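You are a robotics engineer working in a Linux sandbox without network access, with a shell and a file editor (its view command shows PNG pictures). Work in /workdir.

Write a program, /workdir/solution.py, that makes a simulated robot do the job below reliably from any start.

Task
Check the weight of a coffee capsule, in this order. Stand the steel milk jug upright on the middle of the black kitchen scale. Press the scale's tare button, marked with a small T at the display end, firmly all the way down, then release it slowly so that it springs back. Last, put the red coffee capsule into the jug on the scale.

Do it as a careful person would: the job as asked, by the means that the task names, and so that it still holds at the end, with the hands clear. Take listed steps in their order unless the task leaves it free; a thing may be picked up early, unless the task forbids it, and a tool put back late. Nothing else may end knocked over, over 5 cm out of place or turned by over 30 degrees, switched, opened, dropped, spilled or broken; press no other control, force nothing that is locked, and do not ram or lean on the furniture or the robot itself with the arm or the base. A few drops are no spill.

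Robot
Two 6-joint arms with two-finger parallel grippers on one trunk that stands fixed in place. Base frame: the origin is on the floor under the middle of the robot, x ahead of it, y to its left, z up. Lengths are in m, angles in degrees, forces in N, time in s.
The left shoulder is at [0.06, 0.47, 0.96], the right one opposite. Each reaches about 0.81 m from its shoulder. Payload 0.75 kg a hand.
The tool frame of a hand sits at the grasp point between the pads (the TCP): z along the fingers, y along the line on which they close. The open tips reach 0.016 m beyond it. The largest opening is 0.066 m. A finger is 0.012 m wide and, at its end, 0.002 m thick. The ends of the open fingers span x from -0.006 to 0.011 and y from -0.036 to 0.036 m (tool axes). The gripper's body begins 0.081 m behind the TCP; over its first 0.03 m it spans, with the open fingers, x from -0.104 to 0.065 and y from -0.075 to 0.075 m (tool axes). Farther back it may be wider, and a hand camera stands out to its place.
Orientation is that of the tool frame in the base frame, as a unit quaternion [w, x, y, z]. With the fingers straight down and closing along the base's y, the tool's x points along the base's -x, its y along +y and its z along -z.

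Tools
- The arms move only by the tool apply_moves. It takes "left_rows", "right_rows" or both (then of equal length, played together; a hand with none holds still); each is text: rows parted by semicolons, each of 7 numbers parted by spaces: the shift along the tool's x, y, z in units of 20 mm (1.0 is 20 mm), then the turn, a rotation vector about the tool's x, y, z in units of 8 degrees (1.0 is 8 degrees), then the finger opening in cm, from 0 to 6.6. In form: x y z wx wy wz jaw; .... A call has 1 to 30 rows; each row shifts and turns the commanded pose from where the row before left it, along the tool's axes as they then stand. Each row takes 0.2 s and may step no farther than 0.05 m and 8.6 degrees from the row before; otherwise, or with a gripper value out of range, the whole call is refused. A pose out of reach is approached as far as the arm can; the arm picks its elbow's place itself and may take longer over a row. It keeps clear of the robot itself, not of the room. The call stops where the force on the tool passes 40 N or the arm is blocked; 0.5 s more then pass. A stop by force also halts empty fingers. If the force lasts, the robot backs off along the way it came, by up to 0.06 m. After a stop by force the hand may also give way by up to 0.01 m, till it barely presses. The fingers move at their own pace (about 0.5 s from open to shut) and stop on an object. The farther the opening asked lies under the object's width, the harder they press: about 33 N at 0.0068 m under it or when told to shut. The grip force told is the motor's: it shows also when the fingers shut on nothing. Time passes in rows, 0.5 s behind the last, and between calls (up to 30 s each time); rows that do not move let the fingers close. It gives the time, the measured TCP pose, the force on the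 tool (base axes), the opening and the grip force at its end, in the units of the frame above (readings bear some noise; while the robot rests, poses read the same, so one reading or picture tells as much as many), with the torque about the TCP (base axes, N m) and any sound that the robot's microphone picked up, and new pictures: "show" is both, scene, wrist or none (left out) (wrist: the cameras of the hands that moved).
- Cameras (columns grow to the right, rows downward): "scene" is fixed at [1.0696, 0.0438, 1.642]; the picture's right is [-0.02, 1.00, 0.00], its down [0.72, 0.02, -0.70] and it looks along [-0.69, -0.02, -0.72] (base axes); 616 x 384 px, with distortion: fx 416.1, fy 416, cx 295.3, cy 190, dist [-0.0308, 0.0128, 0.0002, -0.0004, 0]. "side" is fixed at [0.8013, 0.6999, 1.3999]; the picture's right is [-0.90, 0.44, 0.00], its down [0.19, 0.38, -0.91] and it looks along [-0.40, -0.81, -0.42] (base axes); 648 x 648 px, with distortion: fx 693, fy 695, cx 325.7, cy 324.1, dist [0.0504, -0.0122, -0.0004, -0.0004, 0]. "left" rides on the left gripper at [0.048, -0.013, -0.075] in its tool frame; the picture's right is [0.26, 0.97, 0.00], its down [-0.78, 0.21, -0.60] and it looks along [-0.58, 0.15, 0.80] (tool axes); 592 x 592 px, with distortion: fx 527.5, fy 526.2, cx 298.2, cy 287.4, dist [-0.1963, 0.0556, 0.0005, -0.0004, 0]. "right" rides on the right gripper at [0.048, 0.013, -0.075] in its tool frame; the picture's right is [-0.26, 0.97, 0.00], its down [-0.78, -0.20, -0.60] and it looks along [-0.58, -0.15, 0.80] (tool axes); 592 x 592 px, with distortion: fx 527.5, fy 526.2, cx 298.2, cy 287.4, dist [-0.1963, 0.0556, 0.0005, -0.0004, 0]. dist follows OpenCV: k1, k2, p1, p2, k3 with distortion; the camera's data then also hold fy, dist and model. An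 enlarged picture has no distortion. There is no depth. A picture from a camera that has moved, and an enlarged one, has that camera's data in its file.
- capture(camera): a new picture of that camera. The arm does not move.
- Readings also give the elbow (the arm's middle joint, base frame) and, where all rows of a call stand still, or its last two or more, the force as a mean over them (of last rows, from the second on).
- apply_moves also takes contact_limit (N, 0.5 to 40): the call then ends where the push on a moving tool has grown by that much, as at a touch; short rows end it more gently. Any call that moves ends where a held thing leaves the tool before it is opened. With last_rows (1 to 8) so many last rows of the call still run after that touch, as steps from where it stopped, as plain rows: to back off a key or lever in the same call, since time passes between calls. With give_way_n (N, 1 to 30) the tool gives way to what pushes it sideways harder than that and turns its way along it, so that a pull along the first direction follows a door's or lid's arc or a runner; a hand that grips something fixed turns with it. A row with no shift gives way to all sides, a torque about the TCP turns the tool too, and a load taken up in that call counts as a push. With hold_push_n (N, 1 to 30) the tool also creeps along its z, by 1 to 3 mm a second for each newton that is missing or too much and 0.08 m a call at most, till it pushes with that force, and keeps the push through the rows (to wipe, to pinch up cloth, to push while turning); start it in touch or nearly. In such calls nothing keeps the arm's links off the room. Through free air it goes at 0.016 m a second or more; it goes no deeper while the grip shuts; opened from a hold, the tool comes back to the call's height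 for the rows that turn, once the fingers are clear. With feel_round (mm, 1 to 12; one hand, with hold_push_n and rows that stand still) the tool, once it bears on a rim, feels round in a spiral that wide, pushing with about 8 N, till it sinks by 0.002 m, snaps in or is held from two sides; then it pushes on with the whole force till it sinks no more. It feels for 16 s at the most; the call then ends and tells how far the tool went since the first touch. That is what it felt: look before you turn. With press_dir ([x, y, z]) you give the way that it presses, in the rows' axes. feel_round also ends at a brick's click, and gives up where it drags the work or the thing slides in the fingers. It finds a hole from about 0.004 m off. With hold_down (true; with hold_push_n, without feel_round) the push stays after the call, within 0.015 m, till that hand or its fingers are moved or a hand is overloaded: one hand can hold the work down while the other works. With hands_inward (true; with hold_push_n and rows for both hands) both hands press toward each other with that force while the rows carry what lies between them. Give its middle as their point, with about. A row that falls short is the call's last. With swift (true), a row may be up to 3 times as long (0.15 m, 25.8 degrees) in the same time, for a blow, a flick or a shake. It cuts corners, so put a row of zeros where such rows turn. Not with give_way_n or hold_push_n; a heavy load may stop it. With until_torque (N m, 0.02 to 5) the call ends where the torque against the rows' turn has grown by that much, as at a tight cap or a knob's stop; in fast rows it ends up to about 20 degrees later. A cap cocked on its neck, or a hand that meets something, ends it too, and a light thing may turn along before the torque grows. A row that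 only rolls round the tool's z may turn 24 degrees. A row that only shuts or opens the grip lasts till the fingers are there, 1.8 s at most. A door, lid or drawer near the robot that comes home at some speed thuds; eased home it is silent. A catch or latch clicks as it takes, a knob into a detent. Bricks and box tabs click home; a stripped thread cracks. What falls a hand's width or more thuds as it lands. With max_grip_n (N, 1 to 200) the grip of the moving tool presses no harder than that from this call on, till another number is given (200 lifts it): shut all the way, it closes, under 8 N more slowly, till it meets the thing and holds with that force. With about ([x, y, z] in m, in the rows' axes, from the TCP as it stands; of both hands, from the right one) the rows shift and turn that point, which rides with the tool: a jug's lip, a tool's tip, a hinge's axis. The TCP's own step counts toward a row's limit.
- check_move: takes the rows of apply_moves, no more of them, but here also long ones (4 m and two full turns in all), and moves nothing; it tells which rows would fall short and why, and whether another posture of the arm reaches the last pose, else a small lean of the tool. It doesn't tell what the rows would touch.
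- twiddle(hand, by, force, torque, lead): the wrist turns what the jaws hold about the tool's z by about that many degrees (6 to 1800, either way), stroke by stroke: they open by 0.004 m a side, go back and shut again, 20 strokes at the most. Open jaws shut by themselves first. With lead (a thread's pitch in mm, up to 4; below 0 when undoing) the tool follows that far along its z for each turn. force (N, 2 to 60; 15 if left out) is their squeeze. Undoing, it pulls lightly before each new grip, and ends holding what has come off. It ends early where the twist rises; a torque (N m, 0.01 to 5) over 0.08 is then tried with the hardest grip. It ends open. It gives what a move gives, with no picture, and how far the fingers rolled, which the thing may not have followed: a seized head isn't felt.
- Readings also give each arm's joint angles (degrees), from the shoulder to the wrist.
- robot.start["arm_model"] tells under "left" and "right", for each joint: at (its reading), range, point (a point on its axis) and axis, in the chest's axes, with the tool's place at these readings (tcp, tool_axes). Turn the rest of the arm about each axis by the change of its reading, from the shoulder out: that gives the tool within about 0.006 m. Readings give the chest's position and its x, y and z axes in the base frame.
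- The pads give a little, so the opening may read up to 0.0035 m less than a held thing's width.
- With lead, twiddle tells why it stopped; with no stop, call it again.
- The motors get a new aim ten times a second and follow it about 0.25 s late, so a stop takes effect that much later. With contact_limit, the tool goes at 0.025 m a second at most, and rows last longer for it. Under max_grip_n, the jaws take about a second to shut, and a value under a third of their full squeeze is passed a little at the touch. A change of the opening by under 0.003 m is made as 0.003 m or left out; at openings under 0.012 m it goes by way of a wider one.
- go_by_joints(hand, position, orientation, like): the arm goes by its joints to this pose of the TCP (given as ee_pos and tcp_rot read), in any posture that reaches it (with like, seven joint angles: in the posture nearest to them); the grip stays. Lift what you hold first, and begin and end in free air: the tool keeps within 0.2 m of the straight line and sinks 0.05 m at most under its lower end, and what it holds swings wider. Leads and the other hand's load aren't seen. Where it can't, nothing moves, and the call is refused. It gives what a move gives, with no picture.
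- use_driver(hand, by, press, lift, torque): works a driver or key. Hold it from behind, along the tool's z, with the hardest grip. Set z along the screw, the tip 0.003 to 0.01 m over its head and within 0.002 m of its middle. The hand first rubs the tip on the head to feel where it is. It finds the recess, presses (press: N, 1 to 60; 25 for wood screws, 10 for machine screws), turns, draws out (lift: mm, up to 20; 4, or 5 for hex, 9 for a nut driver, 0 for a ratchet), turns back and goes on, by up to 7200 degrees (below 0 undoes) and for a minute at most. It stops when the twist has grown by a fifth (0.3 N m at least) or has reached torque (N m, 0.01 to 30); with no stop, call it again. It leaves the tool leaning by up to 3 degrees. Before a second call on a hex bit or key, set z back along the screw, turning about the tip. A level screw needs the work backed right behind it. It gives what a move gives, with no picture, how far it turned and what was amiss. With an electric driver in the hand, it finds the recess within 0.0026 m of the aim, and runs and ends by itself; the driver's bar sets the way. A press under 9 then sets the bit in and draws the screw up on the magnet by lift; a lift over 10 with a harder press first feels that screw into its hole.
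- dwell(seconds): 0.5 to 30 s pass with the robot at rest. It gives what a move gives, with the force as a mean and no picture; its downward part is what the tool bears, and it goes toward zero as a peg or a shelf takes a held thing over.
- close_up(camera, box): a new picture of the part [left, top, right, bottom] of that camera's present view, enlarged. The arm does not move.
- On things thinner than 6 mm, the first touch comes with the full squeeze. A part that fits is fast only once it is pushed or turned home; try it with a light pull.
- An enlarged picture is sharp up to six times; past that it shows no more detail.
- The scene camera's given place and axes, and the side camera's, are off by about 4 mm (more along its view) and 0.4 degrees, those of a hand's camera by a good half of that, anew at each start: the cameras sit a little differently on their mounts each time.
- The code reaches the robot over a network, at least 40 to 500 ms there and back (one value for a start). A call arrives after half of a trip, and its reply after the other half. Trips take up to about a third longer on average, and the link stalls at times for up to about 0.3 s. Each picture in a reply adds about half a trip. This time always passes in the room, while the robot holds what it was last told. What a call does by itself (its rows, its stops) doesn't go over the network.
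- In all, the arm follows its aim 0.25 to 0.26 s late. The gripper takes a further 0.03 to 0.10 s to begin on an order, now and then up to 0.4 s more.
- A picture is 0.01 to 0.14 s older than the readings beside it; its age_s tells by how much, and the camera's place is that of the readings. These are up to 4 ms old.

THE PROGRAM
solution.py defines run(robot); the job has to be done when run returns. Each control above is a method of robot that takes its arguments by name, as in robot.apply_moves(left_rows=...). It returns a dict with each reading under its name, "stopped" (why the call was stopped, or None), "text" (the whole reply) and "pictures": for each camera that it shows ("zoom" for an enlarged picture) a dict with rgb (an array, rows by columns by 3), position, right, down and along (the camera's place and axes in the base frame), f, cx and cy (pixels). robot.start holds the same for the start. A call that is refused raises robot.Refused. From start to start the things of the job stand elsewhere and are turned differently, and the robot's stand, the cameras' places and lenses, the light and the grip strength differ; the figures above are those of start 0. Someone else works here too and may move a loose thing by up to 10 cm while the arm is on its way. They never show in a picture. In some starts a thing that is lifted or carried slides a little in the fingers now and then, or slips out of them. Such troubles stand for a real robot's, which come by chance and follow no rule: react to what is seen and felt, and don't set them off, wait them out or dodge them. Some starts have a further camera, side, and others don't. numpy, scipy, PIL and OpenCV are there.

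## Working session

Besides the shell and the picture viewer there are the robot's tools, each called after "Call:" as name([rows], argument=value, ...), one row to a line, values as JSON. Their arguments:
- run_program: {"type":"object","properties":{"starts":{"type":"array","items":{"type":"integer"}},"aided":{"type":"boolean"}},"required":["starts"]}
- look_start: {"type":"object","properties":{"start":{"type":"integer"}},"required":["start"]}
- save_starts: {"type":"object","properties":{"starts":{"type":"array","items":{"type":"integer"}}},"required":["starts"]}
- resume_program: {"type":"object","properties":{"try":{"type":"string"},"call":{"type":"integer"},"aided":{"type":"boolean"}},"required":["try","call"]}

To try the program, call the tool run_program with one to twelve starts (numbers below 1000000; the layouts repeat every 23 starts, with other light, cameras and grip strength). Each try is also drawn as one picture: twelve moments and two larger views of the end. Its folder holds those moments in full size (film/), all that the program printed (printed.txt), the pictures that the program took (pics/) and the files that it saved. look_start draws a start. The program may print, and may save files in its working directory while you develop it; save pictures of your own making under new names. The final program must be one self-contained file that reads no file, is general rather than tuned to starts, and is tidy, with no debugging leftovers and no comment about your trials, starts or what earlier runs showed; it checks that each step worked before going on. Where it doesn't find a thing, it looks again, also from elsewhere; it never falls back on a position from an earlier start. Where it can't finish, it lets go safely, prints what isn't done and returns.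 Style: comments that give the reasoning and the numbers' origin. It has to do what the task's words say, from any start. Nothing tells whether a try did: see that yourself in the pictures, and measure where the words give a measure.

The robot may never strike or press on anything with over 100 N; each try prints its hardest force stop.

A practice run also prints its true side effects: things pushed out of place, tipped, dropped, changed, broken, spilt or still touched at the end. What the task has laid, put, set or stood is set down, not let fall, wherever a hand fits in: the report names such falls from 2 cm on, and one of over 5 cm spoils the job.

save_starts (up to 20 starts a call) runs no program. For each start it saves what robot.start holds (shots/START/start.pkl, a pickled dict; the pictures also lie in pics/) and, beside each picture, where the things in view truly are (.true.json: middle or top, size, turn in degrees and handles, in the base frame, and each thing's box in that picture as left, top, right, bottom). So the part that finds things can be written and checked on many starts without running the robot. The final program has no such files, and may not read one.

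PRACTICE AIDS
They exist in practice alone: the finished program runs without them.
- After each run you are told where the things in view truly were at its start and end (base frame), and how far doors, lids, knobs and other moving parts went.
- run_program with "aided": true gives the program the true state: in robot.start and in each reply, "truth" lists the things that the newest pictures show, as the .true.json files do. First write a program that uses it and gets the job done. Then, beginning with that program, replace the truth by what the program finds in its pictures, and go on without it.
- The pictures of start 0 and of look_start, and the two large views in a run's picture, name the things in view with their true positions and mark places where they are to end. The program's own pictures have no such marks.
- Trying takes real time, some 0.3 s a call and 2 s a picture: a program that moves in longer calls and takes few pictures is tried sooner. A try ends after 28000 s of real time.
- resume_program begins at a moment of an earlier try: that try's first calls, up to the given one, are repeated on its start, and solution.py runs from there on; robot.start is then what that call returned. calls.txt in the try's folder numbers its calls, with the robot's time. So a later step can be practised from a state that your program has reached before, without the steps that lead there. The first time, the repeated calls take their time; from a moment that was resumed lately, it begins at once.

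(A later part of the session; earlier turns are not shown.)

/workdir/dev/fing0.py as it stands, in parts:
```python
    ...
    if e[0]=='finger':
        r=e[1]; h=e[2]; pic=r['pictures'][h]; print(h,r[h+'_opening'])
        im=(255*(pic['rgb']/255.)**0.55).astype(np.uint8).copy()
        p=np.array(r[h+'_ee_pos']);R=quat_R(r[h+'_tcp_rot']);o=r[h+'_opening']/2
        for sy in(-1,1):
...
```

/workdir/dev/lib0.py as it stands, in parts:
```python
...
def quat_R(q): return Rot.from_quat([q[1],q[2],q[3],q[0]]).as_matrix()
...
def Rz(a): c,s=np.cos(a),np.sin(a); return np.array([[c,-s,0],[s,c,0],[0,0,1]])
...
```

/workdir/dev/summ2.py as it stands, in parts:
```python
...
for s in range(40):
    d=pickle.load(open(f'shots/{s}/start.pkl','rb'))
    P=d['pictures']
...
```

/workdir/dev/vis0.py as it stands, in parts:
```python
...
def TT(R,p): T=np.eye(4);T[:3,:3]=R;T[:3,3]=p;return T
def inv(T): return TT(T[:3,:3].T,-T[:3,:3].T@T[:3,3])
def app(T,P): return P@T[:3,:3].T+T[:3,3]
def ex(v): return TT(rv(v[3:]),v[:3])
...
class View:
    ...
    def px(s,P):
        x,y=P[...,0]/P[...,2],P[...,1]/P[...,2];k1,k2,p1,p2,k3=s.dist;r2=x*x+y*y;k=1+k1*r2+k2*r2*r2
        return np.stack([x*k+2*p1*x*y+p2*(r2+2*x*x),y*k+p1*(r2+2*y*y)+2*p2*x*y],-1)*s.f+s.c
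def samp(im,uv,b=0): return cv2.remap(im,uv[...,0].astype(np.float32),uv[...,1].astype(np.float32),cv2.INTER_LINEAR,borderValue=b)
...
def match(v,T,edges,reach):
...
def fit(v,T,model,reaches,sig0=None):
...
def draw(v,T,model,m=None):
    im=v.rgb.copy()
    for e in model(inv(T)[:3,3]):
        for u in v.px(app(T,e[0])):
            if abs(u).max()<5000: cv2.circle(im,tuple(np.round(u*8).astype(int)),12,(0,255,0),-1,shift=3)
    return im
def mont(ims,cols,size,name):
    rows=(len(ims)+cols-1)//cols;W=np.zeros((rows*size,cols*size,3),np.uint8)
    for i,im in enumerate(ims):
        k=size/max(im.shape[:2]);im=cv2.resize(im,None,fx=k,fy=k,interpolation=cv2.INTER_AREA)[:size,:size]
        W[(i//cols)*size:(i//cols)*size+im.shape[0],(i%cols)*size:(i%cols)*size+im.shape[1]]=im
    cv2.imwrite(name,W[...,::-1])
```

View /workdir/dev/m0.png

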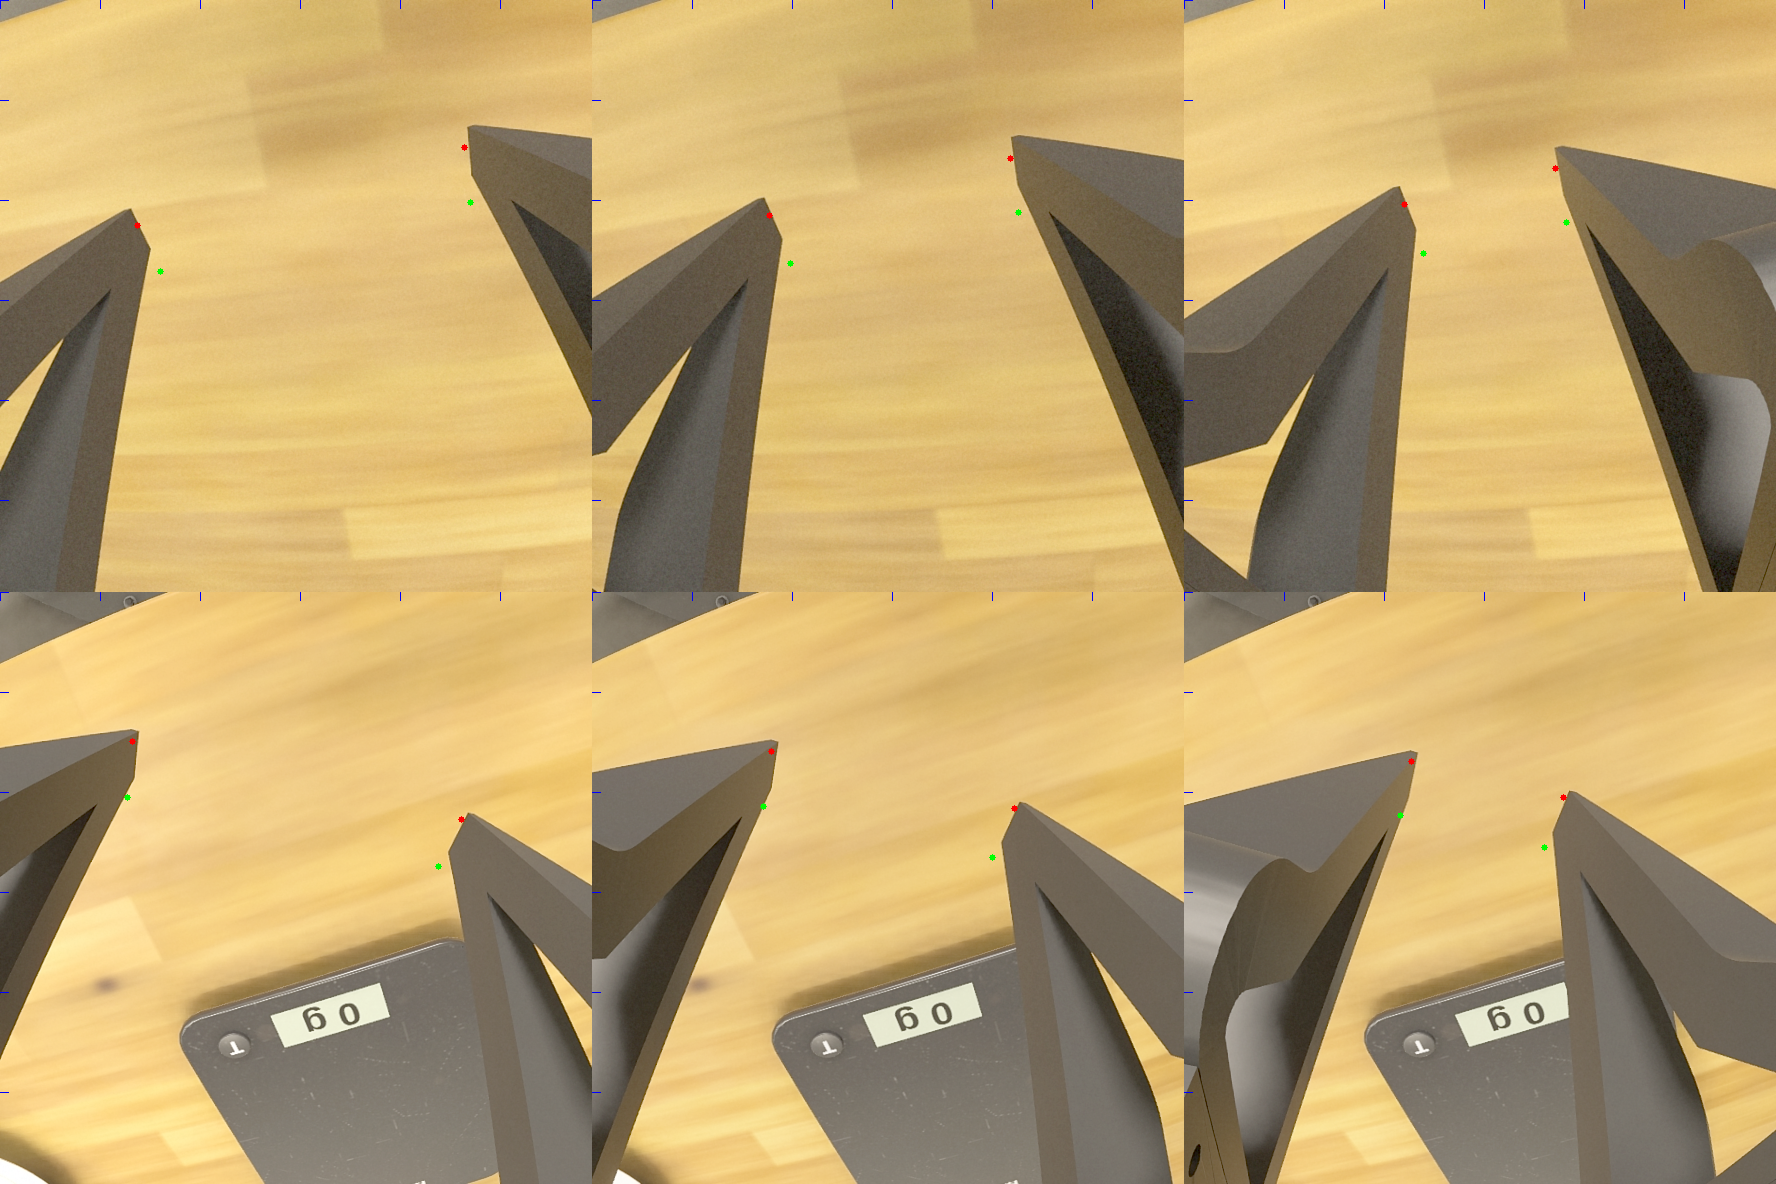

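```bash
cd /workdir; cat > dev/fing1.py <<'E'
import sys; sys.path.insert(0,'dev')
from vis0 import *
obs=[]  # (camera id, View, T_tool_in_cam, opening)
def add(cid,r,h):
    v=View(r['pictures'][h]); Tt=TT(quat_R(r[h+'_tcp_rot']),r[h+'_ee_pos'])
    obs.append((cid,v,inv(v.T)@Tt,r[h+'_opening']))
for s in (0,12):
    for e in pickle.load(open(f'runs/007_start{s}/log.pkl','rb')):
        if e[0]=='finger': add((s,e[2]),e[1],e[2])
for s in range(40):
    d=pickle.load(open(f'shots/{s}/start.pkl','rb'))
    for h in('left','right'): add((s,h),d,h)
print(inv(obs[0][2]),inv(obs[5][2]))
m0=np.array([.0075,.002,.38,.3,-.0035,0.,.38,0.,.016,.016])
def lines(m,o):
    out=[]
    for s in(1,-1):
        A=np.array([m[0],s*(o/2+m[1]),m[8]]);B=np.array([m[4],s*(o/2+m[5]),m[9]])
        out+= [(A,np.array([m[2],s*m[3],-1]),np.linspace(.003,.03,12),np.array([1.,0,0])),
               (B,np.array([-m[6],s*m[7],-1]),np.linspace(.004,.05,14),np.array([0,-s,0.])),
               (B,np.r_[A[0],B[1],A[2]]-B,np.linspace(.25,.75,4),np.array([0,-s,.3]))]
    return out
def model(m,o):
    return [(a+t[:,None]*d,np.tile(d,(len(t),1)),np.tile(n,(len(t),1)),'wood',1) for a,d,t,n in lines(m,o)]
cams=sorted(set(o[0] for o in obs)); E=np.zeros((len(cams),6)); m=m0.copy()
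sig=np.array([.0025]*3+[.004]*3)
for reach in (30,30,16,8,5,3,3):
    M=[]
    for cid,v,T,o in obs:
        Tc=ex(E[cams.index(cid)])@T; mm=[]
        for k,e in enumerate(model(m,o)):
            P,n,q,_=match(v,Tc,[e],reach); idx=[np.argmin(np.linalg.norm(e[0]-p,axis=1)) for p in P]
            mm.append((k,np.array(idx,int),n,q))
        M.append(mm)
    def res(m,e,i):
        cid,v,T,o=obs[i]; mod=model(m,o); Tc=ex(e)@T
        return np.concatenate([((q-v.px(app(Tc,mod[k][0][idx])))*n).sum(1) for k,idx,n,q in M[i]])
    for it in range(3):
        N=10+6*len(cams);H=np.zeros((N,N));g=np.zeros(N);allr=[]
        for i,(cid,v,T,o) in enumerate(obs):
            c=cams.index(cid);r=res(m,E[c],i)
            if len(r)<30: continue
            J=np.stack([(res(m+d*1e-6,E[c],i)-r)/1e-6 for d in np.eye(10)]+[(res(m,E[c]+d*1e-6,i)-r)/1e-6 for d in np.eye(6)],1)
            sc=max(.7,reach*.25);w=1/(1+(r/sc)**2)**2/sc**2;ii=np.r_[:10,10+6*c:16+6*c]
            H[np.ix_(ii,ii)]+=J.T@(J*w[:,None]);g[ii]+=J.T@(w*r);allr.append(r)
        W=np.r_[1/np.array([.005,.002,.1,.2,.005,.001,.1,.02,.004,.004])**2,np.tile(1/sig**2,len(cams))]
        d=-np.linalg.solve(H+np.diag(W),g+W*np.r_[m-m0,E.ravel()]);m+=d[:10];E+=d[10:].reshape(-1,6)
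    r=np.concatenate(allr);print(reach,len(allr),np.median(abs(r)),(abs(r)<1).mean(),np.round(m*1000,2))
print('mean',E.mean(0)*1000,'sd',E.std(0)*1000, 'max',abs(E).max(0)*1000)
for h in('left','right'): print(h,np.mean([e for e,c in zip(E,cams) if c[1]==h],0)*1000)
ims=[draw(v,ex(E[cams.index(cid)])@T,lambda e:model(m,o)) for cid,v,T,o in obs[0:8:2]+obs[16:56:2]]
mont(ims,6,320,'dev/m0.png')
E
python3 dev/fing1.py
```

```text
[[-0.26 -0.78 -0.58  0.05]
 [ 0.97 -0.2  -0.15  0.01]
 [ 0.   -0.6   0.8  -0.08]
 [ 0.    0.    0.    1.  ]] [[ 0.25 -0.78 -0.58  0.05]
 [ 0.97  0.2   0.15 -0.01]
 [ 0.   -0.6   0.8  -0.07]
 [ 0.    0.    0.    1.  ]]
30 70 1.9682471144952844 0.33761075465933393 [  7.57   3.07 220.98 518.39   0.16   0.78 496.37  73.23  16.91  16.45]
30 69 0.5430669859633664 0.7314303253529773 [  7.85   2.69 224.86 351.03  -1.85   0.56 338.57  93.34  15.79  15.8 ]
16 69 0.28131633050266736 0.8864233576642335 [  8.02   2.7  215.06 401.05  -1.3    0.37 353.4   94.21  15.31  15.39]
8 69 0.16540505321055154 0.9190871369294605 [  8.12   2.56 211.36 412.73  -1.21   0.31 354.64  94.88  15.18  15.2 ]
5 69 0.12644902153251014 0.9259589652096343 [  8.13   2.54 210.15 416.27  -1.2    0.31 355.93  95.56  15.18  15.19]
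3 68 0.10699739307683212 0.9362345119371411 [  8.13   2.52 209.62 417.71  -1.22   0.32 356.68  96.01  15.21  15.2 ]
3 68 0.10535046266496359 0.9344014510278114 [  8.12   2.52 209.49 417.99  -1.23   0.33 356.84  96.1   15.23  15.22]
mean [-0.21  0.01 -0.01  0.06  0.26  0.01] sd [1.03 1.18 2.1  1.13 1.39 2.28] max [2.76 3.43 7.04 3.73 3.97 6.52]
left [-0.15 -0.03  0.17 -0.03 -0.28  0.4 ]
right [-0.28  0.06 -0.18  0.15  0.8  -0.37]
```

View /workdir/dev/m0.png

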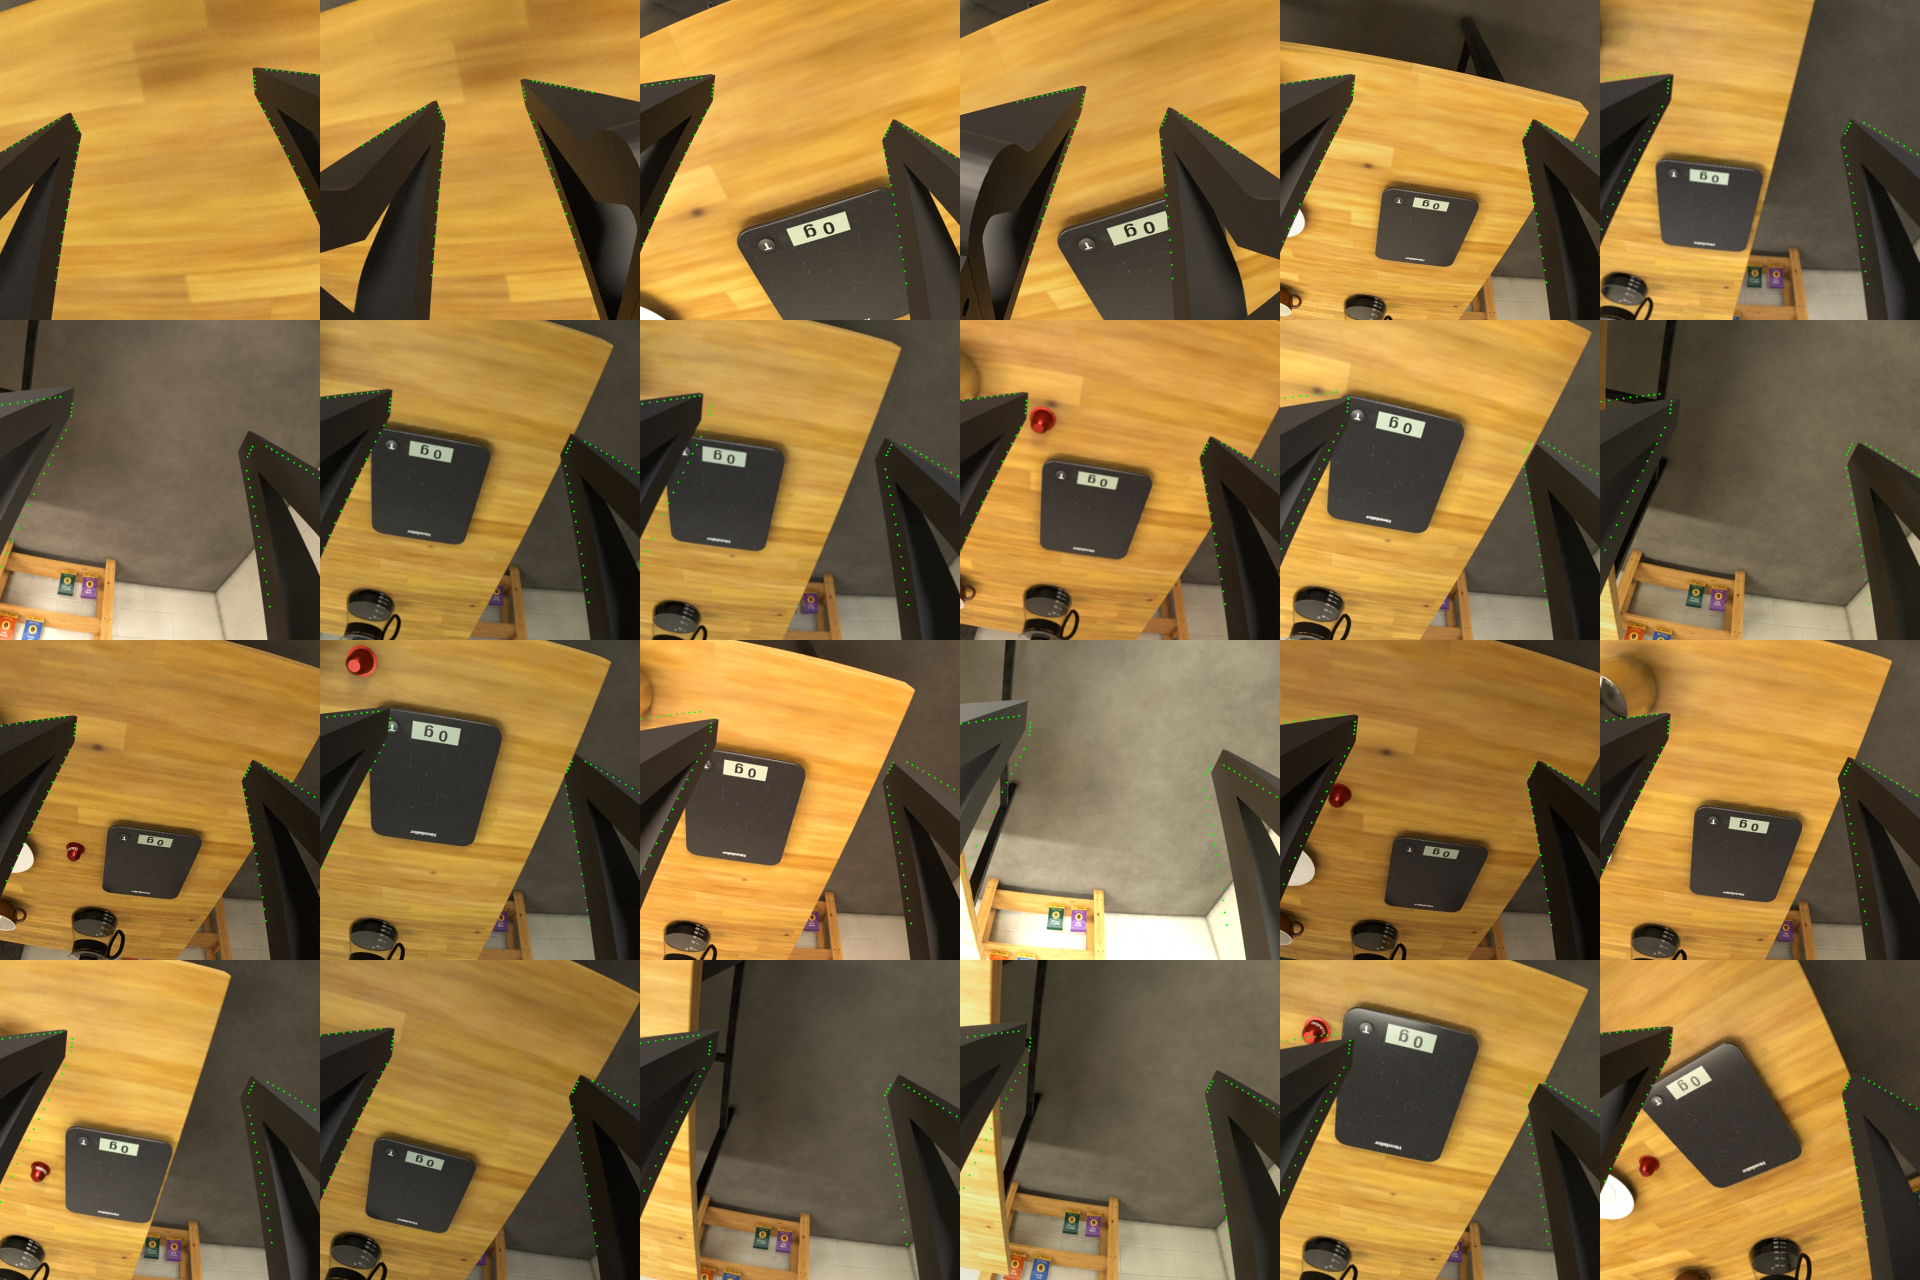

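```bash
cd /workdir; python3 - <<'E'
import pickle,numpy as np,sys
sys.path.insert(0,'dev')
d=pickle.load(open('shots/0/start.pkl','rb'))
print(d['arm_model']['left']); print({k:v for k,v in d.items() if k not in('pictures','arm_model','text')})
L=pickle.load(open('runs/005_start0/log.pkl','rb'))
print(L[3][1]['text'])
for e in L:
    if e[0]=='jug':
        t=[x for x in e[1].get('truth',[]) if x['name']=='milk pitcher']
        print(e[1]['right_ee_pos'],e[1]['clock'],t and t[0]['centre'])
E
```

```text
{'at': [59.64, 15.47, 0.0, 45.77, 0.0, 119.4, 59.52], 'range': [[-175.0, 175.0], [-104.0, 70.0], [0.0, 0.0], [2.0, 178.0], [-175.0, 175.0], [-105.0, 126.0], [-175.0, 175.0]], 'point': [[0.06, 0.47, -0.048], [0.06, 0.47, 0.0], [0.06, 0.47, 0.0], [0.1295, 0.3514, 0.2732], [0.2181, 0.2001, 0.3695], [0.2624, 0.1245, 0.4176], [0.2618, 0.1255, 0.3128]], 'axis': [[0.0, 0.0, -1.0], [0.8628, 0.5055, 0.0], [0.0, 0.0, 0.0], [0.8628, 0.5055, 0.0], [-0.4431, 0.7564, -0.4811], [0.8628, 0.5055, -0.0001], [0.0057, -0.0096, 0.9999]], 'slides': [False, False, False, False, False, False, False], 'tcp': [0.2613, 0.1264, 0.2178], 'tool_axes': [[-1.0, 0.0013, 0.0049], [0.0014, 1.0, 0.0096], [-0.0049, 0.0096, -0.9999]]}
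{'stopped': None, 'clock': 0.0, 'left_ee_pos': [0.2613, 0.1264, 1.1778], 'left_tcp_rot': [-0.003, 0.001, 1.0, 0.005], 'left_ft_force': [-0.2, 0.5, -1.1], 'left_wrist_torque': [-0.05, -0.05, 0.03], 'left_opening': 0.0659, 'left_gripper_force': 0.1, 'left_joint angles': [59.6, 15.5, 0.0, 45.8, 0.0, 119.4, 59.5], 'left_elbow': [0.13, 0.3508, 1.233], 'right_ee_pos': [0.2665, -0.1153, 1.1773], 'right_tcp_rot': [-0.003, -0.001, 1.0, -0.005], 'right_ft_force': [0.5, 1.1, 0.3], 'right_wrist_torque': [0.04, 0.02, 0.0], 'right_opening': 0.0659, 'right_gripper_force': 0.1, 'right_joint angles': [59.8, 19.4, 0.0, 39.8, 0.0, 121.6, 59.6], 'right_elbow': [0.1379, -0.335, 1.2232], 'chest position': [0.0, -0.0, 0.9601], 'chest axes': [[1.0, -0.0002, 0.0], [0.0002, 1.0, 0.0], [0.0, 0.0, 1.0]]}
clock: 6.4
left_ee_pos: [0.4686, 0.2168, 1.0719]
left_tcp_rot: [0.22, 0.094, 0.968, -0.078]
left_ft_force: [-8.2, 6.0, -2.0]
left_wrist_torque: [0.12, 0.4, 0.07]
left_opening: 0.0659
left_gripper_force: 0.2
left_joint angles: [33.3, 6.1, 0.0, 84.3, -4.2, 63.0, 23.2]
left_elbow: [0.1361, 0.42, 1.2519]
right_ee_pos: [0.3037, -0.4689, 1.1545]
right_tcp_rot: [-0.011, 0.001, 1.0, 0.0]
right_ft_force: [10.4, 1.7, 7.2]
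right_wrist_torque: [0.07, 0.25, -0.05]
right_opening: 0.0659
right_gripper_force: 0.1
right_joint angles: [0.2, -18.3, 0.0, 90.7, 0.0, 109.0, 0.2]
right_elbow: [0.022, -0.4701, 1.2641]
left joints allow a turn about the tool's z of: [190.0, -150.0]
chest position: [0.0, -0.0, 0.9601]
chest axes: [[1.0, 0.0, 0.0], [0.0, 1.0, 0.0], [0.0, 0.0, 1.0]]
[0.412, -0.1748, 1.0607] 104.0 [0.427, -0.137, 0.946]
[0.3929, -0.1466, 1.0523] 106.7 [0.443, -0.191, 0.945]
[0.3673, -0.1467, 1.0785] 108.1 [0.443, -0.191, 0.945]
[0.3894, -0.1776, 1.0632] 110.3 [0.443, -0.191, 0.945]
[0.4336, -0.1162, 1.0849] 115.7 [0.443, -0.191, 0.945]
[0.409, -0.1925, 1.0617] 118.4 [0.443, -0.191, 0.945]
[0.3916, -0.1891, 1.0456] 119.8 [0.443, -0.191, 0.945]
[0.3861, -0.1915, 1.0464] 121.1 [0.443, -0.191, 0.945]
```

```bash
cd /workdir; cat > dev/rim0.py <<'E'
import sys; sys.path.insert(0,'dev')
from vis0 import *
th=np.radians(np.arange(-130,131,5.));R=.037
def circ(eye): 
    N=np.c_[np.cos(th),np.sin(th),0*th];return [(N*R+[0,0,.091],np.c_[-N[:,1],N[:,0],0*th],N,'wood',1)]
ims=[];prof=[]
for s in (0,3,5,10):
    for e in pickle.load(open(f'runs/005_start{s}/log.pkl','rb')):
        if e[0]!='jug': continue
        r=e[1];t=[x for x in r['truth'] if x['name']=='milk pitcher'][0];y=np.radians(t['yaw'])
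        To=TT(Rz(y),np.r_[np.array(t['centre'][:2])-.0175*np.array([np.cos(y),np.sin(y)]),.9])
        v=View(r['pictures']['right']);T=inv(v.T)@To
        eye=inv(T)[:3,3]-[0,0,.091]
        if eye[2]/np.linalg.norm(eye)<.8: continue
        T,H,n,nv,m=fit(v,T,circ,[50,30,15,8,4,3],np.array([.02,.02,.02,.015,.015,.001]))
        if n<.85*nv or nv<45: continue
        a=np.radians(np.arange(-180,181,1.));rr=np.arange(.025,.08,.0002)
        P=np.stack([rr[:,None]*np.cos(a),rr[:,None]*np.sin(a),0*rr[:,None]+0*a+.091],-1)
        g=np.arange(-.08,.08,.0004);G=np.stack([*np.meshgrid(g,g),np.full((len(g),)*2,.091)],-1)
        ims.append(samp(v.rgb,v.px(app(T,G))))
        w=samp(v.ch['wood'],v.px(app(T,P)));d=w[2:]-w[:-2];d[125:]=0;prof.append(rr[1:-1][d.argmax(0)])
mont(ims[:10],5,400,'dev/m0.png')
prof=np.array(prof)*1000;print(len(prof))
for k in range(0,61,3): print(k,np.round(np.median(prof[:,k]),1),np.round(np.median(prof[:,360-k]),1))
E
python3 dev/rim0.py
```

```text
11
0 46.4 46.4
3 45.8 45.8
6 45.2 44.4
9 44.2 43.6
12 43.4 41.6
15 41.4 40.4
18 40.0 39.6
21 39.4 38.8
24 38.6 38.2
27 38.0 37.8
30 37.6 37.4
33 37.2 37.2
36 37.0 37.2
39 37.0 37.2
42 37.0 37.0
45 37.0 37.0
48 37.0 37.0
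51 37.0 37.0
54 37.0 37.0
57 37.0 37.0
60 37.0 37.0
```

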